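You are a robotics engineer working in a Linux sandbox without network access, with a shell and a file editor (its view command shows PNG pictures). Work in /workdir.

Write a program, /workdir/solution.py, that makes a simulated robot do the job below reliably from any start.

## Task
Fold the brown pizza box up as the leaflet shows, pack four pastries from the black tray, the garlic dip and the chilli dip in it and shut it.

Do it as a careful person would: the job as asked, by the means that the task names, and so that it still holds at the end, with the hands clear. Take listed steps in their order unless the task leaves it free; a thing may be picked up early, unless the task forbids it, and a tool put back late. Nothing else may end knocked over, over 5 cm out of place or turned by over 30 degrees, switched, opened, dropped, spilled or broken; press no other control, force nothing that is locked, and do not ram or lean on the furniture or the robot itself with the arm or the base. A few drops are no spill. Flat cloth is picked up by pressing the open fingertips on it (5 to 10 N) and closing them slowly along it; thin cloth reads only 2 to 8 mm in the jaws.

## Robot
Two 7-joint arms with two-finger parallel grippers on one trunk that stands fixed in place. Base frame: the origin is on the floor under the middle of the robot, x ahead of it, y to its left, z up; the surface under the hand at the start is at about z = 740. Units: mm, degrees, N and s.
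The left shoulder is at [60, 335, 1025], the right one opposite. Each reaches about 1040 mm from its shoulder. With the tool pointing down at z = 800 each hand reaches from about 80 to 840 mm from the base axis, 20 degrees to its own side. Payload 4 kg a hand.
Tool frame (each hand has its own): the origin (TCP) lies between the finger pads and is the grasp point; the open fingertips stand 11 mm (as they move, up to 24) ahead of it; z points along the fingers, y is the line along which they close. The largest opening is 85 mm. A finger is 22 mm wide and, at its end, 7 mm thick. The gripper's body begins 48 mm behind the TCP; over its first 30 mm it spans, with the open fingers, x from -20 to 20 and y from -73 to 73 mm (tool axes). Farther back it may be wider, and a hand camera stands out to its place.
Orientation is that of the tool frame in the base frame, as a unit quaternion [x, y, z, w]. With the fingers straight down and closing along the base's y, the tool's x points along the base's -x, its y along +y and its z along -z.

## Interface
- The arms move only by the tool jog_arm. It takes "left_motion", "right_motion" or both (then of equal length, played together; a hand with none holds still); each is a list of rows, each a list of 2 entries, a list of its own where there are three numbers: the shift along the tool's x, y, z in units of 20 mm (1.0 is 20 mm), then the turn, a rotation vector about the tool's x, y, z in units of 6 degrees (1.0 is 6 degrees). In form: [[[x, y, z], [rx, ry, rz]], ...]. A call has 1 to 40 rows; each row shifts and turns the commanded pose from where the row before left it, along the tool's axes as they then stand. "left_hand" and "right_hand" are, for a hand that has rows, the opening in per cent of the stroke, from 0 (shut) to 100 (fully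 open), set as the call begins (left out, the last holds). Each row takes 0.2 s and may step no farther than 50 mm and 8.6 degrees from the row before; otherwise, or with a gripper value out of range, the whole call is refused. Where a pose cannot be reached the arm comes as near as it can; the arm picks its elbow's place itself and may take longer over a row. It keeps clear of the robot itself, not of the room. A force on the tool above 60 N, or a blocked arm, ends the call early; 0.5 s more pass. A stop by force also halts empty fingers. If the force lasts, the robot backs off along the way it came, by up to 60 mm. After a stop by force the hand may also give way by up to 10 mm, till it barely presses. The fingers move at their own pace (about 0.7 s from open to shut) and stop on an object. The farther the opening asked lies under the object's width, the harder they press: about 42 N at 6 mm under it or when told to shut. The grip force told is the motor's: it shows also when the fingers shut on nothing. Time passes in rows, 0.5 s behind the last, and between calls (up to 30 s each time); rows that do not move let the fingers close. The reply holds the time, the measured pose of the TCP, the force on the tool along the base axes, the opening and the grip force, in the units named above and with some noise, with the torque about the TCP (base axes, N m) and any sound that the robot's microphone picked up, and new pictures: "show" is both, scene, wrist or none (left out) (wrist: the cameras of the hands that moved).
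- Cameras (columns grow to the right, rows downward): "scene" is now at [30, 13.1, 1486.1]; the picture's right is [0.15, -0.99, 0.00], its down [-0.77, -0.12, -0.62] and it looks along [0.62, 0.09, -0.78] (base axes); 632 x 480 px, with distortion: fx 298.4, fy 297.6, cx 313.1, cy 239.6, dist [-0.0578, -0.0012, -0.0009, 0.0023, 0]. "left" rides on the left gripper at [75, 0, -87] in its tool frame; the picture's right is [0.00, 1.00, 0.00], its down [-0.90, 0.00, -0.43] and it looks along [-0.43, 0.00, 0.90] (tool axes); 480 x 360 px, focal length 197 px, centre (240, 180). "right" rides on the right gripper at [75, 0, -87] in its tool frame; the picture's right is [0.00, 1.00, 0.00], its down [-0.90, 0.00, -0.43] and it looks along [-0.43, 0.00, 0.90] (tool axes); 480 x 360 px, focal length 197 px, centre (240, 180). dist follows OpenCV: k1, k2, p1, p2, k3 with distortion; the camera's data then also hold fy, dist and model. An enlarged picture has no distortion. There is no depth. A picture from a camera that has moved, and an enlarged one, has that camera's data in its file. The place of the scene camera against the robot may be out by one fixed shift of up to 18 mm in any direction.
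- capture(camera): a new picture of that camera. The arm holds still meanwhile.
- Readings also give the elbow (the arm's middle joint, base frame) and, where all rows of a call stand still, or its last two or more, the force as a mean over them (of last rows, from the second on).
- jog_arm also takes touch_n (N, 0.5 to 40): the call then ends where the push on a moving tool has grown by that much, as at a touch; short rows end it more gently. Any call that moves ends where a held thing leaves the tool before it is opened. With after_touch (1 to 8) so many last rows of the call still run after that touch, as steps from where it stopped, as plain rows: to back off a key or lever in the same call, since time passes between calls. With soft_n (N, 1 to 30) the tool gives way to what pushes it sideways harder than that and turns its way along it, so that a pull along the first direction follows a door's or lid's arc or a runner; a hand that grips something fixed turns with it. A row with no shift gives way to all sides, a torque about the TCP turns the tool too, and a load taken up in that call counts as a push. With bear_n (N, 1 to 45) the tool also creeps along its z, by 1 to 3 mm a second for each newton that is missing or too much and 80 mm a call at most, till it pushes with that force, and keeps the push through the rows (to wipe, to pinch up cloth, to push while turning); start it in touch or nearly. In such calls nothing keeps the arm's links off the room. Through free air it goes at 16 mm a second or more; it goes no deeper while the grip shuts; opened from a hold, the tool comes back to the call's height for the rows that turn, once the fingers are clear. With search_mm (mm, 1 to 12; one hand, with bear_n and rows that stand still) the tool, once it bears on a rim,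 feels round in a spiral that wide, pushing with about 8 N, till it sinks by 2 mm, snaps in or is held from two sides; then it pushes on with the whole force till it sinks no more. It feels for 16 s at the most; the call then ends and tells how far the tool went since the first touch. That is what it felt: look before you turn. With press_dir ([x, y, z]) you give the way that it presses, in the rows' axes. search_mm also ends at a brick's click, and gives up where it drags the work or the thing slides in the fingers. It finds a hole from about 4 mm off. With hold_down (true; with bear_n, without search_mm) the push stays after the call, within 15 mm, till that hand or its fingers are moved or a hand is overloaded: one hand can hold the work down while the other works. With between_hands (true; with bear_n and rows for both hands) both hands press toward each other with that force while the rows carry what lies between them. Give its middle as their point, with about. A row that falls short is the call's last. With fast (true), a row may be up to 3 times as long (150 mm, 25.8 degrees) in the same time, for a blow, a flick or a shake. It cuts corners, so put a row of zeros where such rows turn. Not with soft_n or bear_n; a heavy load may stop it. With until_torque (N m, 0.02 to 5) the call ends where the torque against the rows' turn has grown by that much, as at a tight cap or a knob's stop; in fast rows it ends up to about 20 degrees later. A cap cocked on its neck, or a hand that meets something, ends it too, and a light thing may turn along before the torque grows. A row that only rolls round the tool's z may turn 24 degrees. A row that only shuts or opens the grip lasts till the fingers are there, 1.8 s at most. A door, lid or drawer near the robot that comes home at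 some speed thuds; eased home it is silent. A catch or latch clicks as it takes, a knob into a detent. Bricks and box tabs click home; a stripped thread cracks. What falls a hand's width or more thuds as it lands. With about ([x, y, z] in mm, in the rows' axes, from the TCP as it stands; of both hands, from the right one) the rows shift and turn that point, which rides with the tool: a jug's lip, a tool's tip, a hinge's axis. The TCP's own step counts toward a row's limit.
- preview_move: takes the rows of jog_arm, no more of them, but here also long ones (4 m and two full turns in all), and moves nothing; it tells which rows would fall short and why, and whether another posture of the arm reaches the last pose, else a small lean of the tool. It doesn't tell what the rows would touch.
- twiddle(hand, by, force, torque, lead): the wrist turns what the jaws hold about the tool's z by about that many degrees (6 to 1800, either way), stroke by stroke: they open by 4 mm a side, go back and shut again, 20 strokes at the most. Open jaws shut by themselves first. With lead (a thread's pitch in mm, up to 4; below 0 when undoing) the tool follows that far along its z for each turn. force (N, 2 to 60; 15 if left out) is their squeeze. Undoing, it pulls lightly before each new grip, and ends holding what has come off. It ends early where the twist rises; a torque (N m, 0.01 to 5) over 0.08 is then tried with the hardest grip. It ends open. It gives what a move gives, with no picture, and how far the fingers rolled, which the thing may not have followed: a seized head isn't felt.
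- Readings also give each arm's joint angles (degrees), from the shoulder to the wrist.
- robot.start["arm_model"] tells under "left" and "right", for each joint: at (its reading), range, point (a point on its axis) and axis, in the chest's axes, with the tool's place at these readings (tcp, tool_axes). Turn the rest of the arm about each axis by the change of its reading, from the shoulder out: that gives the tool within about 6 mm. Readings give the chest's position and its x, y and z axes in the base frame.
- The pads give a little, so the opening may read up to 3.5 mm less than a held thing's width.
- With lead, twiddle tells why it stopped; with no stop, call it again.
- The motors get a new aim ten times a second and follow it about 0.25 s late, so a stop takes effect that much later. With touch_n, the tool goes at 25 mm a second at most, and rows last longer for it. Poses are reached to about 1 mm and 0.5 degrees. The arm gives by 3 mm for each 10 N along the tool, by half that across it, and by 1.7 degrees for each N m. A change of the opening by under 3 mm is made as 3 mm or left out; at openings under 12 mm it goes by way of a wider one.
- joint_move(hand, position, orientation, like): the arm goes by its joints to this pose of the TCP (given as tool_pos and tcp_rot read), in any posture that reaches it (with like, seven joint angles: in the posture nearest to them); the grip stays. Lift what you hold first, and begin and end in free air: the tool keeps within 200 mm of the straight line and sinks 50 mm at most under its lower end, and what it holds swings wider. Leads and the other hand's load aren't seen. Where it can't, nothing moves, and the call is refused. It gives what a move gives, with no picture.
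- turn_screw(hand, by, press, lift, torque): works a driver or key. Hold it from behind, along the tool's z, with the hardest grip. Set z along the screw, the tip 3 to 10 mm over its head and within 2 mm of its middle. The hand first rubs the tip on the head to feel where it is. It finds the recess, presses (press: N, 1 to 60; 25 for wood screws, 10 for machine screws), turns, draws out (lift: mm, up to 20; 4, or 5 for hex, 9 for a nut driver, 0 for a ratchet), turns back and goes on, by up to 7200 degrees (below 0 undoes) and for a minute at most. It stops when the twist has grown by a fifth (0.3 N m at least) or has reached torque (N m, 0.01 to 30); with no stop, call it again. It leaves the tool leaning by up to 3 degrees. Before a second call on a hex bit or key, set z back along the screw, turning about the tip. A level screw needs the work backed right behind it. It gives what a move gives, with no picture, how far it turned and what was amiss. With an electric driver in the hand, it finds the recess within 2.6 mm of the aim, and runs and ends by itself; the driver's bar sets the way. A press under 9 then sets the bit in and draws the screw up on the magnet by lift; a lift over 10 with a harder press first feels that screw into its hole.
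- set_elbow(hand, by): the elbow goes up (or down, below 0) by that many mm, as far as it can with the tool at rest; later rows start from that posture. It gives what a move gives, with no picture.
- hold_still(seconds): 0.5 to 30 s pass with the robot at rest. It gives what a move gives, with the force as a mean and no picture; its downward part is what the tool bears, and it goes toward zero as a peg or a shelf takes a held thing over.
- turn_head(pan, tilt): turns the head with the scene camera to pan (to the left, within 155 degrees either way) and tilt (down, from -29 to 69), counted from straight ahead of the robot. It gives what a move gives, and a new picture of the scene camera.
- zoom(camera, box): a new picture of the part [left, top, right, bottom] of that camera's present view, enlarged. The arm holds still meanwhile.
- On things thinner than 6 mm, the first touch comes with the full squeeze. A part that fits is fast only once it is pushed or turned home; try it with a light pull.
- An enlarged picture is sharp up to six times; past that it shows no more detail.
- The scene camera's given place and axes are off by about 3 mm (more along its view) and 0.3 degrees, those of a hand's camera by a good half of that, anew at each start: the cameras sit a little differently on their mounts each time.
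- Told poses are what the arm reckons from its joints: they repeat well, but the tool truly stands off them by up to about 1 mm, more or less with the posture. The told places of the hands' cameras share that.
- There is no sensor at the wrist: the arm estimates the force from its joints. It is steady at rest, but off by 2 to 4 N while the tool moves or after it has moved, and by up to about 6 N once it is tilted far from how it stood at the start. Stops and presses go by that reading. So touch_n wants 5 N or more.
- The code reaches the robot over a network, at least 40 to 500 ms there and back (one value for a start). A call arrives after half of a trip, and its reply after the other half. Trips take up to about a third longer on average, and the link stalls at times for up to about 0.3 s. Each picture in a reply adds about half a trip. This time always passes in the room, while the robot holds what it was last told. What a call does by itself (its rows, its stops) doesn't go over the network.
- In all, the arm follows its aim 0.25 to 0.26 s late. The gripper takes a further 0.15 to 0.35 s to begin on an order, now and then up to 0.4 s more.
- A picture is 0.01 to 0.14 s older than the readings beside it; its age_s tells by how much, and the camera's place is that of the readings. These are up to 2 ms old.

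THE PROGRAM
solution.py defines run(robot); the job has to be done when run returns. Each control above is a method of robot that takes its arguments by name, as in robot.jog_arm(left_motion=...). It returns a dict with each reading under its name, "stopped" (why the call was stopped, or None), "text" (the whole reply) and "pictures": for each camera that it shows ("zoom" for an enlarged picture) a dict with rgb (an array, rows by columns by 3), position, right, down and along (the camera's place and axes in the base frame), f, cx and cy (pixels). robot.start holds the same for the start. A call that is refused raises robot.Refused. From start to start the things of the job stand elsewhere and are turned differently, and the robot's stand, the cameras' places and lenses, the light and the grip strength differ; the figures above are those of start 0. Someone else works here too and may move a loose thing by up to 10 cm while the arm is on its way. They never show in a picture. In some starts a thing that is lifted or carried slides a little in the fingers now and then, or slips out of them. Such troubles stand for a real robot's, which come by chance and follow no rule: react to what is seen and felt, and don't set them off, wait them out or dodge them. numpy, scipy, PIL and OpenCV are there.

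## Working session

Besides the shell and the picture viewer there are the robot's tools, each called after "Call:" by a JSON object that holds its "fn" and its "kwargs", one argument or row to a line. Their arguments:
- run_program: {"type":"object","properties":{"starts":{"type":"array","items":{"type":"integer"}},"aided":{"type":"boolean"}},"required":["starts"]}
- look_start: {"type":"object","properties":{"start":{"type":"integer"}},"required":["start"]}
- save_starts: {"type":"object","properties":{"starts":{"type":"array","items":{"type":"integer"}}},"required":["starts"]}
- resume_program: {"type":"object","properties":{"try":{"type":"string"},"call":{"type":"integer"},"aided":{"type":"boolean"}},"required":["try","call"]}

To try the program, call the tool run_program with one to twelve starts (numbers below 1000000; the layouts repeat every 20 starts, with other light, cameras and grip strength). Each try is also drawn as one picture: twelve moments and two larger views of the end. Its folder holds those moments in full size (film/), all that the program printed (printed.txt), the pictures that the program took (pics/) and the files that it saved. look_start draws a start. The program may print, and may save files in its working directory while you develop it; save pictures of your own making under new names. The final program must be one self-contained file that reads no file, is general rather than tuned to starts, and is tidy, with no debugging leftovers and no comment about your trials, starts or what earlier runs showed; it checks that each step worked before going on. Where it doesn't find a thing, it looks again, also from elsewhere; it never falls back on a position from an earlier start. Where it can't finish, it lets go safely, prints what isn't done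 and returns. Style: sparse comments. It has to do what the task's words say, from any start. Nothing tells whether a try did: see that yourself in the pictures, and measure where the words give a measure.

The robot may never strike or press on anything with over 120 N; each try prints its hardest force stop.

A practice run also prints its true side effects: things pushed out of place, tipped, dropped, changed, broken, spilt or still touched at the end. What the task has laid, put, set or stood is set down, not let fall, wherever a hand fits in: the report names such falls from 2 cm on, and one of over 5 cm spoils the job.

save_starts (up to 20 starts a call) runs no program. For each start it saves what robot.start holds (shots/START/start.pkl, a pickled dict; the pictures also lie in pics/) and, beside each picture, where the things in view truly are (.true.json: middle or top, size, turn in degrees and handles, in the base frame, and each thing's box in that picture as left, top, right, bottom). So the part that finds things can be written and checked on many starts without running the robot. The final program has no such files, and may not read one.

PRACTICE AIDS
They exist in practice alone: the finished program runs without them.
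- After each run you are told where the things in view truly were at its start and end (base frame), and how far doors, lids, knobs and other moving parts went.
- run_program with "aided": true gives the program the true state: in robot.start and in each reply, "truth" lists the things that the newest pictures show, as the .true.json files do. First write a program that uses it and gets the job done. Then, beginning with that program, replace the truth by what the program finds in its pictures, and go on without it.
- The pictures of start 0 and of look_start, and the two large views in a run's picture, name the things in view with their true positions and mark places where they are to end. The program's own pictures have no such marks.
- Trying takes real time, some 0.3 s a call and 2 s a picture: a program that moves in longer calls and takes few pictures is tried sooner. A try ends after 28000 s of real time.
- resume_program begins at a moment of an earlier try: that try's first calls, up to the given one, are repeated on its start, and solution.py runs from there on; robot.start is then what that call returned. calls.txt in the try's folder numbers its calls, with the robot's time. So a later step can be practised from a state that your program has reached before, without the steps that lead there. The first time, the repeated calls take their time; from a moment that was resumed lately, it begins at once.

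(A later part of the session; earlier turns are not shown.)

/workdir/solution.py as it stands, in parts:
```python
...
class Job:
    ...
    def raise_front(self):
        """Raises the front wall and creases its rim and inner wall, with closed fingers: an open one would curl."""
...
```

```bash
cd /workdir && sed -n 363,565p src/d_job.py; sed -n 943,972p src/d_job.py
```

```text
    def fold_ear(self, hand, name, sx, sy, end):
        def finger(angle, lean=0):
            along, ahead = V(-sx * sin(angle), sy * cos(angle), 0), V(-sx * cos(angle), -sy * sin(angle), 0)
            half = 11 * abs(ahead[0]) + 8 * abs(ahead[1])
            return self.box.pose(V(104 * sx, 79 * sy, np.interp(angle, (55, 100), (18, 26))) + 35 * along - (half + CARD / 2) * ahead, 0, (lean, 3 * sy))
        start, end = min(self.angle(name), 70) - 32, end + self.overfold.get(name, 0)
        lean = easiest(hand, LEANS, lambda lean: [finger(start, lean), finger(0, lean), shift(finger(start, lean), 55 * Z)])
        self.arms.move(hand, shift(finger(start, lean), 55 * Z), finger(start, lean), width=0)
        self.arms.move(hand, *[finger(angle, lean) for angle in np.linspace(start + 12, end, 15)], step=12)
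        self.arms.wait(4)
        way = [finger(angle, lean) for angle in np.linspace(end - 15, 50, 6)]
        self.arms.move(hand, *way, shift(way[-1], 20 * Z), shift(way[-1], 55 * Z), step=30)

    def ears(self):
        # The front ears stay short of square, so that the front wall guides them in.
        ends = (('front', 1, 124, 58), ('back', -1, 150, 70))
        for (end, sy, reach, wanted), (folder, holder) in zip(ends, (self.hands, self.hands[::-1])):
            todo = [(f'{where} {end} ear', sx) for where, sx in (('far', 1), ('near', -1))
                    if self.angle(f'{where} {end} ear') < wanted]
            if todo:
                self.arms.go({folder: [self.box.pose((40, 130 * sy, 100), 0, (0, 8 * sy))],
                              holder: [self.box.pose((0, -140 * sy, 100), 90, (0, -8 * sy))]}, widths={folder: 0, holder: 85})
                self.locate()
                held = self.hold(holder, self.box, (0, -140 * sy), 90, (0, -8 * sy), 20)
                for name, sx in todo:
                    self.fold_ear(folder, name, sx, sy, reach)
                    self.angles[name] = .57 * reach
                self.unhold(holder, held)
        self.aside()
        self.locate([name for name in ALL if 'ear' in name.split()])
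        for side in ('far side', 'near side'):
            self.measure_panel(side)
        for (end, _, _, wanted), where in itertools.product(ends, ('far', 'near')):
            self.demand(f'{where} {end} ear', wanted, 45)

    def measure_front(self):
        self.aside()
        self.locate(['front'])
        self.measure(family('front'), {'front': np.arange(0, 91, 6.), 'rim': np.arange(0, 91, 15.),
                                       'inner': np.arange(0, 91, 10.)})

    def lift_front(self, under):
        """Lifts the box by its near side, so that a finger fits under the flat front wall at the pose under()."""
        arms, (front, back) = self.arms, self.hands

        def wall(box):
            return box.pose((-102, 10, 24), -90, (0, -12))
        arms.go({front: [shift(under(), self.box.vec(0, 25, 100))], back: [shift(wall(self.box), 90 * Z)]},
                widths={front: 0, back: 55})
        self.pinch(back, wall, 55, 1, 8, ['front'])
        arms.move(back, shift(wall(self.box), self.box.vec(7, 0, 60)), step=12)
        arms.move(front, shift(under(), self.box.vec(0, 22, 100)), shift(under(), self.box.vec(0, 22, 12)))
        arms.move(front, shift(under(), self.box.vec(0, 4, 7)), under(), step=8)
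        arms.move(back, shift(wall(self.box), self.box.vec(2, 0, 12)), step=8)
        arms.release(back, 45)
        arms.rise(back, 70)

    def raise_front(self):
        """Raises the front wall and creases its rim and inner wall, with closed fingers: an open one would curl."""
        arms, (front, back) = self.arms, self.hands

        def pushing(angle, depth=14):
            chain = Leaf(self.box, (-40, 81.5), (0, 1), 107)
            tool = chain.finger(angle, np.interp(angle, (30, 80), (-90, 0)), (0, np.interp(angle, (15, 88), (48, 12))), depth)
            return arms.pressing(front, tool, np.interp(angle, (16, 18, 70, 86), (0, 3, 3, 1)) * chain.inward(angle))

        def nail(y, z, lean):
            return self.box.pose((-40, y, z), 0, (0, lean))
        if self.retry:
            self.measure_front()
        start = max(18, self.angle('front') - 20)
        if self.angle('front') < 24:
            self.lift_front(lambda: pushing(16, 22))
        else:
            arms.move(front, *[shift(pushing(start), self.box.vec(0, 12, z)) for z in (100, 0)], width=0)
        held = self.hold(back, self.box, (0, -22), -90, (0, -25), 26)
        self.locate(['front'])
        arms.move(front, *map(pushing, np.linspace(start, 86, 10)), step=12)
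        roll = [arms.pressing(front, nail(y, z, lean), self.box.vec(0, fy, fz))
                for y, z, lean, fy, fz in ((81, 91, 12, -3, -1), (70, 86, 12, -3, -3), (62, 77, 12, -2, -5),
                                           (57, 65, 12, 0, -5), (56, 55, 12, 0, -6), (55, 42, 10, 2, -7),
                                           (54, 29, 6, 3, -6), (56, 20, 2, 4, -4))]
        # Half a roll first: with the rim bent, the inner wall comes down on the ears without pushing them in.
        arms.move(front, *roll[:5], step=6)
        arms.move(front, *roll[3::-1], pushing(75), *roll[:4], step=10)
        for tool in roll[4:]:
            arms.move(front, tool, step=5)
            caught = arms.force(front) > 22
            if caught:
                break
        arms.move(front, shift(arms.aim[front], self.box.vec(0, -10, 18)), nail(45, 65, 12), nail(60, 115, 12), step=12)
        self.unhold(back, held)
        self.angles['front'] = 50
        self.measure_front()
        if caught or self.angle('front') < 30 or self.angle('rim') + self.angle('inner') < 50:
            raise Trouble('the front wall has not taken its creases')

    def front_wall(self):
        """Straddles the front wall, presses its inner wall down over the ears and squeezes the two together."""
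        arms, (front, back) = self.arms, self.hands

        def jaws(y, z, lean=0):
            return self.box.pose((0, y, z), 0, (0, lean), (0, 24.5, tips(42)))
        self.raise_front()
        self.hover(front, lambda box: jaws(135, 120, 28), 42, ['front'])
        held = self.hold(back, self.box, (0, -22), -90, (0, -25), 26)
        arms.move(front, jaws(135, 64, 28))
        arms.move(front, jaws(45, 64, 28), step=10)
        arms.move(front, *[arms.pressing(front, jaws(y, z, lean), self.box.vec(0, fy, fz))
                           for y, z, lean, fy, fz in ((44, 50, 26, 0, -3), (43, 36, 18, 1, -5), (42, 20, 8, 4, -4), (42, 8, 0, 4, -2))],
                  step=5)
        self.unhold(back, held)
        arms.clicks = 0
        for _ in range(5):
            arms.grip(front, 0, 6)
            width = arms.width(front)
            if width < 14:
                break
            arms.grip(front, width + 4)
        arms.grip(front, min(85, width + 36))
        arms.rise(front, 80, step=25)
        if not 5 < width < 14:
            raise Trouble('the inner wall does not close')
        self.angles.update({'front': 90, 'rim': 88, 'inner': 92, 'far side': 90, 'near side': 90,
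                            'far front ear': 90, 'near front ear': 90})

    def lock_front(self):
        """Strokes the double wall down to start its tabs in their slots, then presses the rim until they click."""
        arms, (front, back) = self.arms, self.hands
        arms.go({front: [self.box.pose((0, 78, 90), 0)], back: [self.box.pose((0, -400, 130), 0, (0, -10))]})
        self.pinch(front, lambda box: box.pose((0, 78, 26), 0), 40, 5, 14, ['rim'], closed=6)
        arms.rise(front, -20, step=2)
        arms.rise(front, 6, step=3)
        arms.release(front, 40)
        arms.rise(front, 70)
        for x in (-50, 50):
            tool = self.box.pose((x, 78, 53), 0)
            arms.move(front, shift(tool, 30 * Z), width=0)
            arms.move(front, shift(tool, 5 * Z))
            arms.move(front, arms.pressing(front, tool, -26 * Z), step=3)
            arms.move(front, shift(tool, 30 * Z), step=10)
        arms.rise(front, 25)
        if not arms.clicks:
            raise Trouble('the tabs have not clicked')

    def take_front(self):
        """Pinches the front wall of the standing or tipped box. Gives the grip's pose for any tip about the back crease."""
        arms, hand = self.arms, self.hands[0]

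        def jaws(box, lean, tip=0):
            turn = box.axes @ rot(X, tip) @ box.axes.T
            point = box.point(0, -81.5) + turn @ box.vec(0, 159.5, 16)
            R = turn @ orient(box.yaw, *box.vec(lean, 0)[:2])
            return posed(point - tips(0) * R[:, 2], R, box.yaw)
        lean = easiest(hand, LEANS, lambda lean: [jaws(self.box, lean), drawn_back(jaws(self.box, lean, 42), 70)])
        self.pinch(hand, lambda box: jaws(box, lean, self.angle('floor')), 40, 5, 14, ['back'] * (not self.angle('floor')))
        goal = self.work_place(LID_ROOM)
        if not self.angle('floor') and norm(goal.centre - self.box.centre) + 3 * abs(self.box.yaw) > 18:
            arms.move(hand, shift(jaws(self.box, lean), Z), shift(jaws(goal, lean), Z), jaws(goal, lean), step=12, turn=3)
            self.box = goal
            self.locate(['back'])
            return functools.partial(jaws, goal, lean)
        return functools.partial(jaws, self.box, lean)

    def tip(self, jaws, angle):
        """Turns the pinched box about its back crease, and lets go."""
        arms, hand = self.arms, self.hands[0]
        arms.move(hand, *map(jaws, np.linspace(self.angle('floor'), angle, 8)[1:]), step=9)
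        self.angles['floor'] = angle
        arms.release(hand, 40)
        arms.move(hand, drawn_back(arms.aim[hand], 80), step=25)
        self.aside()
        self.measure_lid()

    def back_wall(self):
        """Raises the back wall by the lid's end, then presses it home against the ears."""
        arms, (front, back), lean = self.arms, self.hands, (0, -46)
        arms.go({front: [self.box.pose((0, 78, 100), 0)], back: [self.box.pose((0, -380, 130), 90, lean)]},
                widths={front: 40, back: 0})
        level, box = self.take_front()(), self.box
        chain, wall = Leaf(box, (0, -81.5), (0, -1), 247), Leaf(box, (0, -81.5), (0, -1), 51)
        under = chain.finger(7, 90, lean, 22)
        arms.move(front, level + np.r_[box.vec(0, 2.3, .5), 0, box.vec(0, 8)[:2]], step=5, turn=2)
        arms.move(back, shift(under, box.vec(0, -25, 100)), shift(under, box.vec(0, -25, 3)))
        arms.move(back, under, step=8)
        arms.move(front, arms.pressing(front, level, -5 * Z), step=5, turn=2)
        sweep = [chain.finger(angle, np.interp(angle, (30, 80), (90, 0)), lean, 26) for angle in np.linspace(9, 84, 13)]
        slide = [chain.finger(angle, 0, lean, depth) for angle, depth in ((85, 110), (86, 205))]
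        arms.move(back, *sweep, *slide, step=16)
        arms.go({front: [arms.pressing(front, level, box.vec(0, -14, -5))],
                 back: [arms.pressing(back, wall.finger(90, 0, lean, 10), box.vec(0, 16))]}, step=3)
        arms.wait(5)
        arms.go({front: [level], back: [slide[-1]]}, step=4)
        arms.move(back, *slide[::-1], *sweep[:4:-1], shift(sweep[5], box.vec(0, -50, 50)), step=25)
        arms.release(front, 40)
        arms.rise(front, 70)
        self.angles['back'] = 40
        self.aside()
        self.measure_lid()
        self.demand('back', 30, 20)

    def start_crease(self, name, azimuth, reach):
        """Pinches a flat panel of the raised lid from the lid's end, and turns it about its crease."""
    def steps(self):
        return [('find the blank', self.survey), ('fold the far side', self.far_side), ('fold the near side', self.near_side),
                ('fold the ears', self.ears), ('fold the front wall', self.front_wall),
                ('lock the tabs', self.lock_front),
                ('raise the back wall', self.back_wall), ('crease the lid', self.lay_on_lid),
                *[(f'fold the {name}', functools.partial(self.lid_panel, name)) for name in ('near wing', 'far wing', 'flap')],
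                ('stand the box up', self.stand_up),
                *[(f'pack a {slot[0]}', functools.partial(self.pack, slot)) for slot in SLOTS], ('shut the lid', self.shut)]

    def attempt(self, step, tries=4):
        """Does a step, again if need be; gives what went wrong in the end, or None."""
        for number in range(tries):
            self.retry, self.last_try = number > 0, number == tries - 1
            try:
                return step()
            except (Trouble, self.arms.robot.Refused) as trouble:
                problem = str(trouble)
                self.arms.let_go()
        return problem


def run(robot):
    job = Job(robot)
    steps = job.steps()
    for done, (name, step) in enumerate(steps):
        problem = job.attempt(step)
        if problem:
            print(f"Could not {name}: {problem}. Not done: {'; '.join(name for name, _ in steps[done:])}.")
            return
    print('The box is folded, packed and shut.')
```

```bash
cd /workdir && cat dev/short.py; cat dev/wrap.py | head -90; python3 dev/short.py 080_start239 95 215 | cut -c1-220
```

```text
import sys,re,glob
run=sorted(glob.glob(f'/workdir/runs/{sys.argv[1]}*'))[-1]; a,b=(int(sys.argv[2]),int(sys.argv[3])) if len(sys.argv)>3 else (0,9999); full=len(sys.argv)>4; n=0
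for l in open(run+'/log.txt'):
    l=l.rstrip(); m=re.match(r'#(\d+) t=(\d+) (\w+) (\S*)(.*)',l)
    if m:
        n=int(m[1])
        if not a<=n<=b or m[3] in('zoom','hold_still') and '>>' not in l: continue
        out=[]
        for h,p,lag,F,w,g in re.findall(r'(l|r) p=\[(.*?)\] lag=\[(.*?)\] F=\[(.*?)\] w=(\S+) g=(\S+)',l):
            f=lambda s:','.join(f'{float(x):.0f}' for x in s.split()).replace('-0,','0,'); big=lambda s,t:sum(float(x)**2 for x in s.split())>t*t
            if full or big(lag,3) or big(F,5) or 0<float(w)<30: out.append(f"{h} "+(f'p={f(p)} ' if full else '')+f"lag={f(lag)} F={f(F)} w={w}"+(f' g={g}' if full else ''))
        if out or '>>' in l: print(f'#{n}','>'.join(m[4].split('>')[:2]),*out,l[l.index('>>'):][:110] if '>>' in l else '')
    elif a<=n<=b: print(re.sub(r' +',' ',l)[:170])


import pickle, traceback, os
np.set_printoptions(precision=1, suppress=True, linewidth=200)
NM = dict(Rs='near side', Ls='far side', Rfe='near front ear', Lfe='far front ear', Rbe='near back ear', Lbe='far back ear', fw='front', wt='rim', iw='inner', bw='back', lid='lid', flap='flap', Rw='near wing', Lw='far wing')
TN = dict(Rs='right side', Ls='left side', Rfe='right front ear', Lfe='left front ear', Rbe='right back ear', Lbe='left back ear', fw='front wall', wt='wall top', iw='inner wall', bw='back wall', lid='lid', flap='lid flap', Rw='right lid wing', Lw='left lid wing')
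N = [0]; LOGF = open('log.txt', 'w')
def log(*a): print(*a, file=LOGF, flush=True)
def where(): return '>'.join(f'{f.name}:{f.lineno}' for f in traceback.extract_stack() if f.name in Job.__dict__ and f.name not in ('attempt', 'steps'))
_call = Arms.call
def call(self, control, **kw):
    r = _call(self, control, **kw); N[0] += 1
    extra = ' | '.join(l for l in r['text'].split('\n') if l.strip() and not l.startswith(('t:', 'left_', 'right_', 'chest', 'head', 'left joints allow', 'right joints allow')))[:240]
    hs = [h for h in HANDS if h + '_motion' in kw]
    log(f"#{N[0]} t={self.read['t']:.0f} {control} {where()}", *[f"{h[0]} p={self.aim[h]} lag={(self.measured(h) - self.aim[h])[:3]} F={V(*self.read[h + '_force'])} w={self.width(h)} g={self.squeeze(h)}" for h in hs], '>> ' + extra if extra and control != 'zoom' else '')
    return r
Arms.call = call
def truth(job):
    T = {t['name'].replace('brown pizza box', '').strip(): t for t in job.arms.read.get('truth') or []}
    if '' not in T: return ''
    b = T['']; flip = (lambda k: {'R': 'L', 'L': 'R'}.get(k[0], k[0]) + k[1:]) if job.box.front < 0 else (lambda k: k)
    return f"err={(job.box.centre - b['centre'])[:2]},{wrap(job.box.yaw - b['yaw'], 180):.1f} tilt={b['tilt']} " + ' '.join(f"{k}={T[TN[flip(k)]]['now']:.0f}" for k in NM if TN[flip(k)] in T and abs(T[TN[flip(k)]]['now']) > 2)
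_locate = Job.locate
def locate(self, unsure=()):
    m = _locate(self, unsure)
    log(f"   LOC {self.box.centre[:2]},{self.box.yaw:.1f} moved={m:.0f} score={match(self.view, self.box, self.angles, ALL):.2f}", truth(self)); return m
Job.locate = locate
def attempt(self, step, tries=3):
    def logged():
        try: step()
        except (Trouble, self.arms.robot.Refused) as e:
            tb = [f'{f.name}:{f.lineno}' for f in traceback.extract_tb(e.__traceback__)][1:]
            print(f'TROUBLE #{N[0]}', str(e)[:150], tb[:3]); log('TROUBLE', e, tb); raise
        finally:
            if self.box: log('   EST', ' '.join(f'{k}={self.angles[v]:.0f}' for k, v in NM.items() if v in self.angles), 'clicks', self.arms.clicks, 'edge', self.edge)
    return _attempt(self, logged, TRIES)
_attempt = Job.attempt; Job.attempt = attempt
KEEP = ('head', 'fix', 'box', 'edge', 'room', 'angles', 'overfold', 'packed')
def freeze(v): return (type(v).__name__, v.__dict__) if isinstance(v, (View, Frame, Room)) else (None, v)
def thaw(k, v):
    if not k: return v
    o = object.__new__(globals()[k]); o.__dict__.update(v); return o
def run(robot):
    first = 0
    if RESUME:
        robot.start['arm_model'] = pickle.load(open(RESUME, 'rb'))['model']
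        if 'left_tool_pos' not in robot.start: robot.start.update(robot.hold_still(seconds=.5))
    job = Job(robot)
    if RESUME:
        S = pickle.load(open(RESUME, 'rb')); first = S['step']; N[0] = S['n']; job.arms.aim = S['aim']; job.arms.clicks = S['clicks']
        for k in KEEP: setattr(job, k, thaw(*S[k]))
    for i, (name, step) in enumerate(job.steps()):
        if i < first: continue
        if i >= UNTIL: return
        pickle.dump(dict({k: freeze(getattr(job, k)) for k in KEEP}, step=i, n=N[0], aim=job.arms.aim, clicks=job.arms.clicks, model=robot.start['arm_model']), open(f'state{i}.pkl', 'wb'))
        log(f'=== {i} {name} from call {N[0]}')
        problem = job.attempt(step)
        if problem: print('FAILED', name, problem); return
    print('DONE', job.arms.read['t'])
 LOC [496. 4.5],1.3 moved=2 score=0.48 err=[-2. -5.5],0.3 tilt=0 Rfe=71
 EST Rs=81 Ls=83 Rfe=68 Lfe=74 Rbe=86 Lbe=82 clicks 0 edge 347.0
=== 4 fold the front wall from call 96
 LOC [496.8 4.2],1.0 moved=1 score=0.64 err=[-1.2 -5.8],-0.0 tilt=0 Rs=83 Rfe=71 Rbe=85
#101 front_wall:1187>raise_front:1156 r lag=0,0,1 F=0,0,1 w=2.8 
#102 front_wall:1187>raise_front:1156 r lag=0,0,1 F=0,0,-2 w=2.8 
#105 front_wall:1187>raise_front:1156 r lag=0,0,2 F=2,-1,-1 w=2.8 
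#110 front_wall:1187>raise_front:1159 r lag=3,3,20 F=1,0,36 w=85.6 
 LOC [497.5 2.5],1.0 moved=2 score=0.39 err=[-1.5 -4.5],-0.0 tilt=0 Rs=87 Ls=84 Rbe=85 Lbe=81 fw=11 wt=6 iw=5
#113 front_wall:1187>raise_front:1167 l lag=1,-2,6 F=0,2,12 w=0.0 
#114 front_wall:1187>raise_front:1168 l lag=0,0,3 F=0,1,6 w=0.0 
#115 front_wall:1187>raise_front:1170 l lag=0,-1,5 F=-1,0,10 w=0.0 
#116 front_wall:1187>raise_front:1170 l lag=0,-2,4 F=0,-4,9 w=0.0 
#117 front_wall:1187>raise_front:1170 l lag=0,-2,2 F=0,-3,8 w=0.0 
#118 front_wall:1187>raise_front:1170 l lag=0,-2,3 F=1,-4,7 w=0.0 
 LOC [496.5 2.2],1.1 moved=1 score=0.39 err=[-2.5 -4.8],0.1 tilt=0 Rfe=86 Lfe=86 fw=49 wt=16 iw=65
 LOC [496.5 2.2],1.1 moved=0 score=0.57 err=[-2.5 -4.8],0.1 tilt=0 Rfe=86 Lfe=86 fw=49 wt=16 iw=65
#127 front_wall:1189>hold:920 r lag=3,4,20 F=-2,-1,32 w=85.6 
TROUBLE the inner wall does not close ['front_wall:1206']
 EST Rs=81 Ls=83 Rfe=68 Lfe=74 Rbe=86 Lbe=82 fw=48 wt=15 iw=70 clicks 0 edge 347.0
 LOC [495.5 -36.8],1.4 moved=40 score=0.40 err=[-4.5 -3.8],0.4 tilt=0 Rfe=86 fw=44 wt=16 iw=65
#153 front_wall:1187>raise_front:1159 r lag=3,2,19 F=-2,0,33 w=85.6 
 LOC [497.5 -36.5],1.1 moved=3 score=0.48 err=[-2.5 -3.5],0.1 tilt=0 Rs=90 Ls=90 Rbe=85 Lbe=81 fw=44 wt=16 iw=65
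 LOC [497.8 -36.8],1.1 moved=0 score=0.28 err=[-2.2 -3.8],0.1 tilt=0 Rfe=85 Lfe=86 fw=38 wt=16 iw=64
 LOC [497.8 -36.8],1.1 moved=0 score=0.55 err=[-2.2 -3.8],0.1 tilt=0 Rfe=85 Lfe=86 fw=38 wt=16 iw=64
#170 front_wall:1189>hold:920 r lag=4,2,20 F=-1,-2,32 w=85.6 
TROUBLE the inner wall does not close ['front_wall:1206']
 EST Rs=81 Ls=83 Rfe=68 Lfe=74 Rbe=86 Lbe=82 fw=36 wt=15 iw=70 clicks 0 edge 347.0
 LOC [497.2 -75. ],2.0 moved=40 score=0.39 err=[-4.8 -5. ],0.9 tilt=0 Rfe=86 fw=46 wt=16 iw=65
#197 front_wall:1187>raise_front:1159 r lag=3,3,19 F=-2,-1,32 w=85.6 
 LOC [499. -75.3],1.4 moved=3 score=0.47 err=[-3. -5.3],0.4 tilt=0 Rs=89 Ls=89 Rbe=85 Lbe=81 fw=46 wt=16 iw=65
 LOC [495.2 -75.3],2.4 moved=6 score=0.35 err=[-6.8 -5.3],1.4 tilt=0 Rfe=85 Lfe=85 fw=38 wt=16 iw=64
TROUBLE the front wall has not taken its creases ['front_wall:1187', 'raise_front:1179']
 EST Rs=81 Ls=83 Rfe=68 Lfe=74 Rbe=86 Lbe=82 fw=18 wt=75 iw=0 clicks 0 edge 347.0
 LOC [495.2 -75.3],2.4 moved=0 score=0.49 err=[-6.8 -5.3],1.4 tilt=0 Rfe=85 Lfe=85 fw=38 wt=16 iw=64
```

```bash
cd /workdir && grep -h "LOC\|===" runs/080_start239/log.txt | head -20 | cut -c1-110; for r in runs/080_start*; do echo $r $(awk '/=== 4/,/=== 5/' $r/log.txt | grep -c TROUBLE); awk '/=== 4/,/=== 5/' $r/log.txt | grep "LOC\|TROUBLE" | sed -e 's/.*err=/err=/' -e 's/tilt=0//' -e 's/[RL]s=[0-9]* //g' -e 's/[RL]be=[0-9]* //g' | uniq | grep "TROUBLE\|fw=[3-9]" | cut -c1-100; done
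```

```text
=== 0 find the blank from call 0
=== 1 fold the far side from call 12
   LOC [545.    4.2],-16.4 moved=0 score=1.02 err=[-2.  -2.8],-0.4 tilt=0 
   LOC [390.5   9.5],-1.7 moved=11 score=1.28 err=[-2.5 -3.5],0.3 tilt=0 
   LOC [389.8   6.7],-2.0 moved=3 score=0.96 err=[-2.2 -6.3],0.1 tilt=0 Ls=50
   LOC [388.    7.2],-2.3 moved=3 score=0.99 err=[-3.  -5.8],-0.3 tilt=0 Lfe=-38
=== 2 fold the near side from call 34
   LOC [388.    7.5],-2.3 moved=0 score=1.14 err=[-3.  -5.5],-0.3 tilt=0 Ls=93 Lfe=-38 Lbe=-38
   LOC [498.2   9.2],-0.5 moved=3 score=0.97 err=[-1.8 -3.8],-0.4 tilt=0 Ls=90 Lfe=-38 Lbe=-38
   LOC [498.8   6.5],0.1 moved=4 score=0.65 err=[-1.2 -4.5],0.1 tilt=0 Rs=24 Ls=90 Lfe=-38
   LOC [499.2   6. ],0.1 moved=1 score=0.65 err=[-1.8 -5. ],0.1 tilt=0 
=== 3 fold the ears from call 66
   LOC [499.2   6.2],0.1 moved=0 score=0.90 err=[-1.8 -4.8],0.1 tilt=0 Lfe=-38 Rbe=-32 Lbe=-38
   LOC [496.    6.2],1.1 moved=5 score=0.49 err=[-2.  -3.8],0.1 tilt=0 Rfe=71 Lfe=78 Lbe=-38
   LOC [496.    4.5],1.3 moved=2 score=0.48 err=[-2.  -5.5],0.3 tilt=0 Rfe=71
=== 4 fold the front wall from call 96
   LOC [496.8   4.2],1.0 moved=1 score=0.64 err=[-1.2 -5.8],-0.0 tilt=0 Rs=83 Rfe=71 Rbe=85
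   LOC [497.5   2.5],1.0 moved=2 score=0.39 err=[-1.5 -4.5],-0.0 tilt=0 Rs=87 Ls=84 Rbe=85 Lbe=81 fw=11 wt=6 i
   LOC [496.5   2.2],1.1 moved=1 score=0.39 err=[-2.5 -4.8],0.1 tilt=0 Rfe=86 Lfe=86 fw=49 wt=16 iw=65
   LOC [496.5   2.2],1.1 moved=0 score=0.57 err=[-2.5 -4.8],0.1 tilt=0 Rfe=86 Lfe=86 fw=49 wt=16 iw=65
runs/080_start223 0
err=[ 2.  -1.3],0.4  Rfe=87 Lfe=87 fw=48 wt=48 iw=37
err=[-3.  -3.1],1.5  Rfe=87 Lfe=87 fw=48 wt=48 iw=37
runs/080_start229 1
err=[-4.8 -3.6],1.1  Rfe=87 Lfe=87 fw=49 wt=49 iw=37
TROUBLE the front wall has not taken its creases ['front_wall:1187', 'raise_front:1179']
err=[-0.8 -2.1],0.2  Rfe=87 Lfe=87 fw=49 wt=49 iw=37
err=[ 5.2 -3.3],-1.2  fw=49 wt=49
err=[-0.2 -1.8],0.4  Rfe=86 Lfe=86 fw=41 wt=49 iw=37
err=[ 0.  -1.6],0.2  Rfe=86 Lfe=86 fw=41 wt=49 iw=37
runs/080_start230 1
err=[-4.  -2.4],1.6  Rfe=87 Lfe=87 fw=49 wt=52 iw=29
TROUBLE the front wall has not taken its creases ['front_wall:1187', 'raise_front:1179']
err=[-4.5 -2.4],1.8  Rfe=87 Lfe=87 fw=49 wt=52 iw=29
err=[ 5.8 -1.9],-0.6  Rfe=87 fw=49 wt=52 iw=29
err=[ 1.5 -0.6],0.4  Rfe=87 fw=49 wt=52 iw=29
err=[1.8 0.1],0.2  fw=47 wt=52 iw=29
err=[ 0.2 -0.9],0.6  Rfe=81 Lfe=85 fw=42 wt=52 iw=29
err=[ 0.2 -0.6],0.6  Rfe=81 Lfe=85 fw=42 wt=52 iw=29
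runs/080_start231 0
err=[-3.5 -2.3],1.1  Rfe=87 Lfe=86 fw=49 wt=52 iw=28
err=[-4.5 -2.3],1.4  Rfe=87 Lfe=86 fw=49 wt=52 iw=28
runs/080_start232 0
err=[0.5 1. ],0.8  Rfe=87 Lfe=87 fw=48 wt=48 iw=35
runs/080_start233 1
err=[-4.  -1.4],1.8  Rfe=87 Lfe=87 fw=49 wt=52 iw=28
TROUBLE the front wall has not taken its creases ['front_wall:1187', 'raise_front:1179']
err=[-4.8 -1.7],1.8  Rfe=87 Lfe=87 fw=49 wt=52 iw=28
err=[-3.2  2.3],1.8  Rfe=87 fw=49 wt=52 iw=28
err=[-0.8  0.1],0.5  fw=46 wt=52 iw=28
err=[-0.5  0.1],-0.5  Rfe=80 Lfe=85 fw=41 wt=52 iw=28
err=[-0.5  0.6],-0.5  Rfe=80 Lfe=85 fw=41 wt=52 iw=28
runs/080_start234 0
err=[-1.   0.5],0.4  Rfe=87 Lfe=87 fw=49 wt=52 iw=29
err=[-2.   0.2],0.8  Rfe=87 Lfe=87 fw=49 wt=52 iw=29
runs/080_start235 0
err=[2.  0.5],-0.8  Rfe=87 Lfe=87 fw=49 wt=52 iw=29
err=[-5.2 -1. ],0.8  Rfe=87 Lfe=87 fw=49 wt=52 iw=29
err=[-4.5 -1.5],0.8  Rfe=87 Lfe=87 fw=49 wt=52 iw=29
runs/080_start236 0
err=[ 6.  -0.7],-0.6  Rfe=87 Lfe=86 fw=49 wt=53 iw=28
err=[ 6.  -0.4],-0.6  Rfe=87 Lfe=86 fw=49 wt=53 iw=28
runs/080_start237 2
err=[-1.2  0.5],0.4  Rfe=87 Lfe=87 fw=49 wt=53 iw=29
TROUBLE the front wall has not taken its creases ['front_wall:1187', 'raise_front:1179']
err=[-1.   0.5],0.3  Rfe=87 fw=49 wt=53 iw=29
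err=[-3.8  0.5],0.8  fw=49 wt=53 iw=29
err=[-2.8  0.5],0.7  Rfe=85 Lfe=85 fw=40 wt=53 iw=29
TROUBLE the front wall has not taken its creases ['front_wall:1187', 'raise_front:1179']
err=[-1.8  0.5],0.5  Rfe=85 fw=40 wt=53 iw=29
err=[-2.2  0.5],0.7  fw=40 wt=53 iw=29
err=[0.5 1.5],0.2  Rfe=82 Lfe=82 fw=36 wt=51 iw=28
err=[0.5 1.2],0.2  Rfe=82 Lfe=82 fw=36 wt=51 iw=28
runs/080_start238 0
err=[5.  0.5],0.6  Rfe=87 Lfe=87 fw=49 wt=52 iw=29
err=[ 1.2 -0.2],-0.1  Rfe=87 Lfe=87 fw=49 wt=52 iw=29
runs/080_start239 3
err=[-2.5 -4.8],0.1  Rfe=86 Lfe=86 fw=49 wt=16 iw=65
TROUBLE the inner wall does not close ['front_wall:1206']
err=[-4.5 -3.8],0.4  Rfe=86 fw=44 wt=16 iw=65
err=[-2.5 -3.5],0.1  fw=44 wt=16 iw=65
err=[-2.2 -3.8],0.1  Rfe=85 Lfe=86 fw=38 wt=16 iw=64
TROUBLE the inner wall does not close ['front_wall:1206']
err=[-4.8 -5. ],0.9  Rfe=86 fw=46 wt=16 iw=65
err=[-3.  -5.3],0.4  fw=46 wt=16 iw=65
err=[-6.8 -5.3],1.4  Rfe=85 Lfe=85 fw=38 wt=16 iw=64
TROUBLE the front wall has not taken its creases ['front_wall:1187', 'raise_front:1179']
err=[-6.8 -5.3],1.4  Rfe=85 Lfe=85 fw=38 wt=16 iw=64
err=[-2.8 -4.5],0.5  Rfe=85 Lfe=85 fw=38 wt=16 iw=64
err=[-2.5 -4.3],0.3  fw=38 wt=16 iw=64
err=[-1.8 -5.8],-0.6  Rfe=81 Lfe=85 fw=37 wt=15 iw=64
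```

```bash
cd /workdir && cat dev/trace.py dev/tr.py mk.sh; for r in 229 230 233 237; do awk '/=== 4/,/=== 5/' runs/080_start$r/log.txt | grep -A1 TROUBLE | grep EST | cut -c1-120; python3 dev/short.py 080_start$r 96 125 | grep "raise_front:11[67]" | cut -c30-100 | tr '\n' ';'; echo; done
```

```text
# TRACE = (step name, first call): one call a waypoint, with a picture and the true angles after each
_move = Arms.move
JOB = []
_init = Job.__init__
def init(self, robot): _init(self, robot); JOB.append(self)
Job.__init__ = init
def move(self, hand, *way, **kw):
    if TRACE[0] not in where() or N[0] < TRACE[1] or len(way) > 1 and all(w is way[0] for w in way): return _move(self, hand, *way, **kw)
    job = JOB[0]
    for w in way:
        _move(self, hand, w, **kw)
        job.scene(job.box.point(*TRACE[2]), TRACE[3]); log('   TRUE', truth(job))
Arms.move = move
import sys,re,glob,cv2,numpy as np
# tr.py RUN a b [picks]: trace lines, and a montage of the pictures after these calls
run=sorted(glob.glob(f'/workdir/runs/{sys.argv[1]}*'))[-1]; a,b=int(sys.argv[2]),int(sys.argv[3]); n=0; zs=[]; last=''
for l in open(run+'/log.txt'):
    m=re.match(r'#(\d+) t=\d+ (\w+) (\S*)(.*)',l)
    if m:
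        n=int(m[1])
        if m[2]=='zoom': zs.append(n)
        else:
            f=lambda s:','.join(f'{float(x):.0f}' for x in s.split()).replace('-0,','0,')
            last=f'#{n} '+m[3].split('>')[0].split(':')[-1]+' '+' '.join(f'{h} {f(p)} lag={f(g)} F={f(F)} w={w}' for h,p,g,F,w in re.findall(r'(l|r) p=\[(.*?)\] lag=\[(.*?)\] F=\[(.*?)\] w=(\S+)',m[4]))
    elif 'TRUE' in l and a<=n<=b: print(last,'|',re.sub(r' +',' ',l.replace('TRUE','').replace('tilt=0','')).strip())
ps=sorted(glob.glob(run+'/pics/*zoom.png'),key=lambda f:int(f.split('/')[-1].split('_')[0]))[-len(zs):]; zs=zs[-len(ps):]
if len(sys.argv)>4:
    ims=[]
    for k in sys.argv[4].split(','):
        im=cv2.resize(cv2.imread(ps[zs.index(int(k)+1)]),(400,300)); cv2.putText(im,k,(5,20),0,.7,(0,0,255),2); ims.append(im)
    while len(ims)%3: ims.append(ims[0]*0)
    cv2.imwrite('/tmp/a.png',np.vstack([np.hstack(ims[i:i+3]) for i in range(0,len(ims),3)]))
#!/bin/bash
# mk.sh final | mk.sh dev TRIES UNTIL [state.pkl]
cd /workdir; cat src/a_geom.py src/b_vision.py src/c_robot.py src/d_job.py > solution.py
if [ "$1" != final ]; then cat dev/wrap.py >> solution.py; echo "TRIES, UNTIL, RESUME = ${2:-3}, ${3:-99}, '$4'" >> solution.py; fi
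python3 -m py_compile solution.py
   EST Rs=83 Ls=82 Rfe=70 Lfe=72 Rbe=84 Lbe=84 fw=12 wt=90 iw=10 clicks 0 edge 198.0
ont:1167 l lag=1,-1,4 F=0,0,8 w=0.0 ;ont:1170 l lag=0,-1,2 F=0,-2,7 w=0.0 ;ont:1170 l lag=0,-1,8 F=-2,0,19 w=0.0 ;ont:1170 l lag=0,-2,1 F=0,-4,5 w=0.0 ;ont:1170 l lag=0,-3,2 F=0,-4,8 w=0.0 ;t taken its creases ['front_wall:1187', 'raise_front:1179'];
   EST Rs=83 Ls=84 Rfe=72 Lfe=72 Rbe=86 Lbe=86 fw=18 wt=75 iw=20 clicks 0 edge 299.0
ont:1167 l lag=0,-2,8 F=0,-2,14 w=0.0 ;ont:1168 l lag=0,-1,2 F=0,-2,5 w=0.0 ;ont:1170 l lag=0,-2,3 F=0,-1,7 w=0.0 ;ont:1170 l lag=0,-2,5 F=-2,-2,11 w=0.0 ;ont:1170 l lag=0,-4,4 F=0,-6,8 w=0.0 ;ont:1170 l lag=0,-4,4 F=-2,-8,6 w=0.0 ;t taken its creases ['front_wall:1187', 'raise_front:1179'];
   EST Rs=83 Ls=84 Rfe=70 Lfe=68 Rbe=86 Lbe=86 fw=6 wt=75 iw=30 clicks 0 edge 298.0
ont:1167 l lag=0,-2,10 F=0,0,18 w=0.0 ;ont:1168 l lag=-1,-2,3 F=-1,-2,7 w=0.0 ;ont:1170 l lag=-1,-2,4 F=-1,-2,8 w=0.0 ;ont:1170 l lag=-1,-2,7 F=-3,-3,12 w=0.0 ;ont:1170 l lag=0,-4,7 F=-2,-4,9 w=0.0 ;ont:1170 l lag=0,-6,6 F=-2,-6,9 w=0.0 ;
   EST Rs=83 Ls=83 Rfe=68 Lfe=66 Rbe=88 Lbe=88 fw=0 wt=90 iw=20 clicks 0 edge 348.0
   EST Rs=83 Ls=83 Rfe=68 Lfe=66 Rbe=88 Lbe=88 fw=0 wt=75 iw=30 clicks 0 edge 348.0
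```

```bash
cd /workdir && sed -n 60,194p src/a_geom.py
```

```text
def orient(azimuth, lean_x=0., lean_y=0.):
    return rot(V(-lean_y, lean_x, 0), np.hypot(lean_x, lean_y)) @ rot(Z, azimuth) @ np.diag([1., -1., -1.])


def posed(position, R, near):
    """The pose of this position and rotation matrix whose azimuth is nearest to `near`."""
    lean = -unit(R[:2, 2]) * np.degrees(np.arccos(min(1, -R[2, 2])))
    azimuth = -heading(orient(0, *lean).T @ R[:, 0])
    return np.r_[position, near + wrap(azimuth - near), lean]


def tips(width):
    """How far the fingertips stand ahead of the TCP at this opening."""
    return np.sqrt(57.15 ** 2 - (width / 2 - 5) ** 2) - 32.6


def pose(point, azimuth, lean=(0, 0), at=(0, 0, tips(0))):
    """The pose that puts the tool's point `at` on `point`."""
    return np.r_[V(*point) - orient(azimuth, *lean) @ V(*at), azimuth, lean]


def shift(tool, offset):
    return tool + np.r_[offset, 0, 0, 0]


def drawn_back(tool, distance):
    return shift(tool, -distance * orient(*tool[3:])[:, 2])


class Frame:
    """The box's floor: x to the far side, y to the front wall, which is on the left if front is 1."""

    def __init__(self, x, y, yaw, front):
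        self.centre, self.yaw, self.front = V(x, y, TABLE), yaw, front
        self.axes = rot(Z, yaw) @ np.diag([1., front, 1.])

    def vec(self, x, y, z=0):
        return self.axes @ V(x, y, z)

    def point(self, x, y, z=0):
        return self.centre + self.vec(x, y, z)

    def place(self, points):
        return self.centre + points @ self.axes.T

    def local(self, points):
        return (points - self.centre) @ self.axes

    def pose(self, point, azimuth, lean=(0, 0), at=(0, 0, tips(0))):
        return pose(self.point(*point), self.yaw + self.front * azimuth, self.vec(*lean)[:2],
                    (at[0], self.front * at[1], at[2]))

    def moved(self, x, y, yaw=0):
        return Frame(self.centre[0] + x, self.centre[1] + y, self.yaw + yaw, self.front)

    def facing(self, front):
        return Frame(*self.centre[:2], self.yaw, front)


def blank():
    """Panel -> (parent, direction away from its crease, flat outline that begins with the crease)."""
    def across(half0, y0, half1, y1):
        return [(half0, y0), (-half0, y0), (-half1, y1), (half1, y1)]
    panels = {'floor': (None, (0, 1), across(101.5, -81.5, 101.5, 81.5)),
              'front': ('floor', (0, 1), across(103, 81.5, 103, 133)),
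              'rim': ('front', (0, 1), across(99, 133, 99, 140)),
              'inner': ('rim', (0, 1), across(99, 140, 95.7, 188.4)),
              'back': ('floor', (0, -1), across(103, -81.5, 103, -132.5)),
              'lid': ('back', (0, -1), across(96.5, -132.5, 96.5, -285.5)),
              'flap': ('lid', (0, -1), across(92, -285.5, 80.5, -328.5))}
    side = V((101.5, -78.3), (101.5, 78.3), (153, 78.3), (153, -78.3))
    ear = V((105.5, 78.3), (151.3, 78.3), (151.3, 117.6), (141, 138.2), (105.5, 138.2))
    wing = V((96.5, -279), (96.5, -139), (110, -143.2), (121.7, -153), (131.6, -168), (140.7, -185), (140.7, -262.4))
    for where, sx in (('far', 1), ('near', -1)):
        panels[f'{where} side'] = ('floor', (sx, 0), side * (sx, 1))
        panels[f'{where} wing'] = ('lid', (sx, 0), wing * (sx, 1))
        for end, sy in (('front', 1), ('back', -1)):
            panels[f'{where} {end} ear'] = (f'{where} side', (0, sy), ear * (sx, sy))
    return {name: (parent, V(*out, 0), np.c_[V(*outline), np.full(len(outline), CARD / 2)])
            for name, (parent, out, outline) in panels.items()}


PANELS = blank()


def folded(angles):
    """Panel -> (rotation, offset) that take it from the flat blank to these crease angles."""
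    placed = {}
    for name, (parent, out, outline) in PANELS.items():
        R, t = placed[parent] if parent else (np.eye(3), np.zeros(3))
        turn = rot(np.cross(out, Z), angles.get(name, 0))
        placed[name] = R @ turn, t + R @ (outline[0] - turn @ outline[0])
    return placed


def corners(angles, names):
    return np.vstack([PANELS[name][2] @ R.T + t for name, (R, t) in folded(angles).items() if name in names])


def dotted(a, b, step=10):
    count = max(1, round(norm(b - a) / step))
    return a + (b - a) * ((np.arange(count) + .5) / count)[:, None]


def rims(angles):
    """Points along the edges of all panels."""
    return outlines(tuple(angles.items()))


@functools.lru_cache(2)
def outlines(angles):
    panels = [PANELS[name][2] @ R.T + t for name, (R, t) in folded(dict(angles)).items()]
    return np.vstack([dotted(a, b, 6) for panel in panels for a, b in zip(panel, np.roll(panel, -1, 0))])


def outward(outline):
    """The outward normals of a flat convex outline's edges."""
    normals = unit(np.cross(np.roll(outline, -1, 0) - outline, Z))
    return normals * np.sign(((outline - outline.mean(0)) * normals).sum(1))[:, None]


def cut_edges(name):
    """Points on a panel's cut edges and the outward normals there."""
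    outline = PANELS[name][2]
    creases = [(out, own[0]) for child, (parent, out, own) in PANELS.items() if parent and name in (child, parent)]
    edges = [(a, b, n) for a, b, n in zip(outline, np.roll(outline, -1, 0), outward(outline))
             if all(abs((a - at) @ out) + abs((b - at) @ out) > 1 for out, at in creases)]
    if name == 'floor':
        edges = [(V(37.5 * sx, y, CARD / 2), V(74.6 * sx, y, CARD / 2), n)
                 for sx in (1, -1) for y, n in ((73.6, Y), (77.6, -Y))]
    rows = V(*[(p, n) for a, b, n in edges for p in dotted(a, b)]).reshape(-1, 2, 3)
    return rows[:, 0], rows[:, 1]


EDGES = {name: cut_edges(name) for name in PANELS}
```

```bash
cd /workdir && ./mk.sh dev 1 5 /workdir/runs/080_start239/state4.pkl && cat dev/trace.py >> solution.py && cat >> solution.py <<'E'
TRACE = ('raise_front', 111, (0,70,40), 130)
Job.front_wall = lambda self: self.raise_front()
E
grep -n "def gauge" -A22 src/b_vision.py; grep -n "def match" -B22 -A22 src/b_vision.py
```

```text
150:def gauge(view, box, angles, ranges, names, score=match):
151-    """The angles with the creases in `ranges` set to what fits the edges of these panels best."""
152-    trials = [{**angles, **dict(zip(ranges, values))} for values in itertools.product(*ranges.values())]
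153-    return max(trials, key=lambda trial: score(view, box, trial, names))
154-
155-
156-def table_edge(view):
157-    """The x of the table's near edge: roughly by the wood's colour, then by its brightness."""
158-    xs = np.arange(165., 520)
159-    picture, valid = view.plan(xs, span(550, 5))
160-
161-    def rise(values, run, most):
162-        return np.mean(np.clip(values[run:] - values[:-run], -most, most) * (valid[run:] & valid[:-run]), 1)
163-    warmth = picture[..., 0] - picture[..., 2]
164-    rough, fine = rise(warmth / np.median(warmth[-100:]), 20, .7), rise(np.log(picture[..., 0] + 10), 4, .3)
165-    if rough.max() < .2:
166-        raise Trouble("the table's edge was not found")
167-    start = max(0, rough.argmax() - 8)
168-    first = start + fine[start:start + 36].argmax()
169-    return xs[first + np.flatnonzero(fine[first:first + 20] > .4 * fine[first])[-1]]
170-
171-
172-class Room:
109-    sight, lift = unit(view.eye - box.centre), np.zeros(3)
110-    for step in (1.5, 1.5, 1, 1, .5, .5, .25, .25):
111-        offsets = V(*[V(x, y, 0) + 4 * z * sight
112-                      for x, y, z in itertools.product((0, -1, 1), (0, -1, 1), (0, -1, 1) if depth else [0])]) * step
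113-        turned = [box.moved(0, 0, turn * step * .3) for turn in (0, -1, 1)]
114-        scores = V(*[view.response(f.place(points), tangents @ f.axes.T, offsets + lift).mean(1) for f in turned])
115-        i, j = np.unravel_index(scores.argmax(), scores.shape)
116-        box, lift = turned[i].moved(*offsets[j, :2]), lift + offsets[j, 2] * Z
117-    return box, scores.max(), lift[2]
118-
119-
120-def fit(view, box, angles, names, reach, turn, depth=False):
121-    """Looks for the box within this reach and turn of a frame."""
122-    if reach > 30:
123-        box, reach, turn = search(view, box, angles, names, reach, span(turn, 2.5), 5), 8, 3
124-    return refine(view, search(view, box, angles, names, reach, span(turn, .75), 2), angles, names, depth)
125-
126-
127-def family(name):
128-    return [name] + [n for child, panel in PANELS.items() if panel[0] == name for n in family(child)]
129-
130-
131:def match(view, box, angles, names):
132-    points, tangents = lines(angles, box.local(view.eye), names)
133-    return sum(view.response(box.place(points), tangents @ box.axes.T, slack=slack).sum()
134-               for slack in (0, 2)) / (2 * len(points) + 16)
135-
136-
137-def crest(view, box, angles, names):
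138-    """How well upright panels fit: mostly by the flutes, which dash the cut edges that face up."""
139-    placed, dashes = folded(angles), []
140-    for name in names:
141-        (R, t), (at, out) = placed[name], EDGES[name]
142-        up = out @ R[2] > .6
143-        along = np.cross(out[up], Z)[:, None] * span(6, 1.)[:, None]
144-        for across in (-.8, 0, .8):
145-            light = view.sample(view.light, box.place((at[up, None] + along + across * Z) @ R.T + t))
146-            dashes.append(abs(light[:, 3:] - light[:, :-3]).mean(1))
147-    return np.sqrt(np.concatenate(dashes)).mean() + .1 * match(view, box, angles, names)
148-
149-
150-def gauge(view, box, angles, ranges, names, score=match):
151-    """The angles with the creases in `ranges` set to what fits the edges of these panels best."""
152-    trials = [{**angles, **dict(zip(ranges, values))} for values in itertools.product(*ranges.values())]
153-    return max(trials, key=lambda trial: score(view, box, trial, names))
```

Call:
{"fn": "resume_program", "kwargs": {
  "try": "080_start239",
  "call": 96,
  "aided": true
}}

```text
start 239: the program ran to its end; ended at 334 s after 89 calls; force stops 0; side effects: none; picture: runs/081_start239/film.png
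truly, at the start (base frame, mm): brown pizza box middle [547.0, 7.0, 741.0], turned 164.0 degrees; pastry middle [432.0, 323.0, 755.0], turned -110.0 degrees; brown pizza box inside top [546.0, 5.0, 743.0], turned 164.0 degrees; pastry middle [497.0, 305.0, 755.0], turned -107.0 degrees; pastry middle [628.0, 269.0, 755.0], turned -101.0 degrees; pastry middle [563.0, 287.0, 755.0], turned -104.0 degrees; garlic dip middle [486.0, -518.0, 756.0], turned -164.0 degrees; chilli dip middle [461.0, -432.0, 756.0], turned -164.0 degrees; brown pizza box right front ear middle [455.0, 146.0, 741.0], turned to -0.0 degrees (shut 90.0, open 0.0); brown pizza box inner wall middle [593.0, 165.0, 741.0], turned to -0.0 degrees (shut 90.0, open 0.0); black tray middle [530.0, 296.0, 745.0], turned -105.0 degrees; brown pizza box wall top middle [585.0, 137.0, 741.0], turned to -0.0 degrees (shut 90.0, open 0.0); brown pizza box front wall middle [577.0, 110.0, 741.0], turned to -0.0 degrees (shut 90.0, open 0.0); brown pizza box lid middle [488.0, -194.0, 741.0], turned to 0.0 degrees (shut 90.0, open 0.0); brown pizza box back wall middle [517.0, -96.0, 741.0], turned to -0.0 degrees (shut 90.0, open 0.0); brown pizza box left lid wing middle [599.0, -230.0, 741.0], turned to 0.0 degrees (shut 90.0, open 0.0)
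truly, at the end (base frame, mm): brown pizza box middle [499.0, 6.0, 741.0], turned -179.0 degrees; pastry middle [432.0, 323.0, 755.0], turned -110.0 degrees; brown pizza box inside top [499.0, 4.0, 743.0], turned -179.0 degrees; pastry middle [497.0, 305.0, 755.0], turned -107.0 degrees; pastry middle [628.0, 269.0, 755.0], turned -101.0 degrees; pastry middle [563.0, 287.0, 755.0], turned -104.0 degrees; garlic dip middle [486.0, -518.0, 756.0], turned -164.0 degrees; chilli dip middle [461.0, -432.0, 756.0], turned -164.0 degrees; brown pizza box inner wall middle [498.0, 101.0, 807.0], turned to 26.6 degrees (shut 90.0, open 0.0); brown pizza box wall top middle [498.0, 118.0, 785.0], turned to 53.1 degrees (shut 90.0, open 0.0); brown pizza box front wall middle [498.0, 103.0, 762.0], turned to 51.3 degrees (shut 90.0, open 0.0); white tray middle [473.0, -475.0, 745.0], turned -164.0 degrees; black tray middle [530.0, 296.0, 745.0], turned -105.0 degrees; brown pizza box lid flap middle [503.0, -301.0, 747.0], turned to 0.2 degrees (shut 90.0, open 0.0); brown pizza box right front ear middle [426.0, 84.0, 767.0], turned to 87.2 degrees (shut 90.0, open 0.0); brown pizza box left front ear middle [571.0, 86.0, 767.0], turned to 87.4 degrees (shut 90.0, open 0.0)
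truly, parts that move: brown pizza box right front ear turns from 90 (shut) to 0 (open) degrees: -0 at the start, -60.5 to 123 on the way, 87.2 at the end; brown pizza box inner wall turns from 90 (shut) to 0 (open) degrees: -0 at the start, -0 to 56.5 on the way, 26.6 at the end; brown pizza box wall top turns from 90 (shut) to 0 (open) degrees: -0 at the start, -0.4 to 97.2 on the way, 53.1 at the end; brown pizza box front wall turns from 90 (shut) to 0 (open) degrees: -0 at the start, -1.9 to 92.2 on the way, 51.3 at the end; brown pizza box lid turns from 90 (shut) to 0 (open) degrees: 0 at the start, -0.8 to 0 on the way, -0.8 at the end; brown pizza box back wall turns from 90 (shut) to 0 (open) degrees: -0 at the start, -0 to 15.5 on the way, 1.7 at the end; brown pizza box left lid wing turns from 90 (shut) to 0 (open) degrees: 0 at the start, 0 to 0.1 on the way, 0.1 at the end; brown pizza box lid flap turns from 90 (shut) to 0 (open) degrees: 0 at the start, 0 to 0.2 on the way, 0.2 at the end
```

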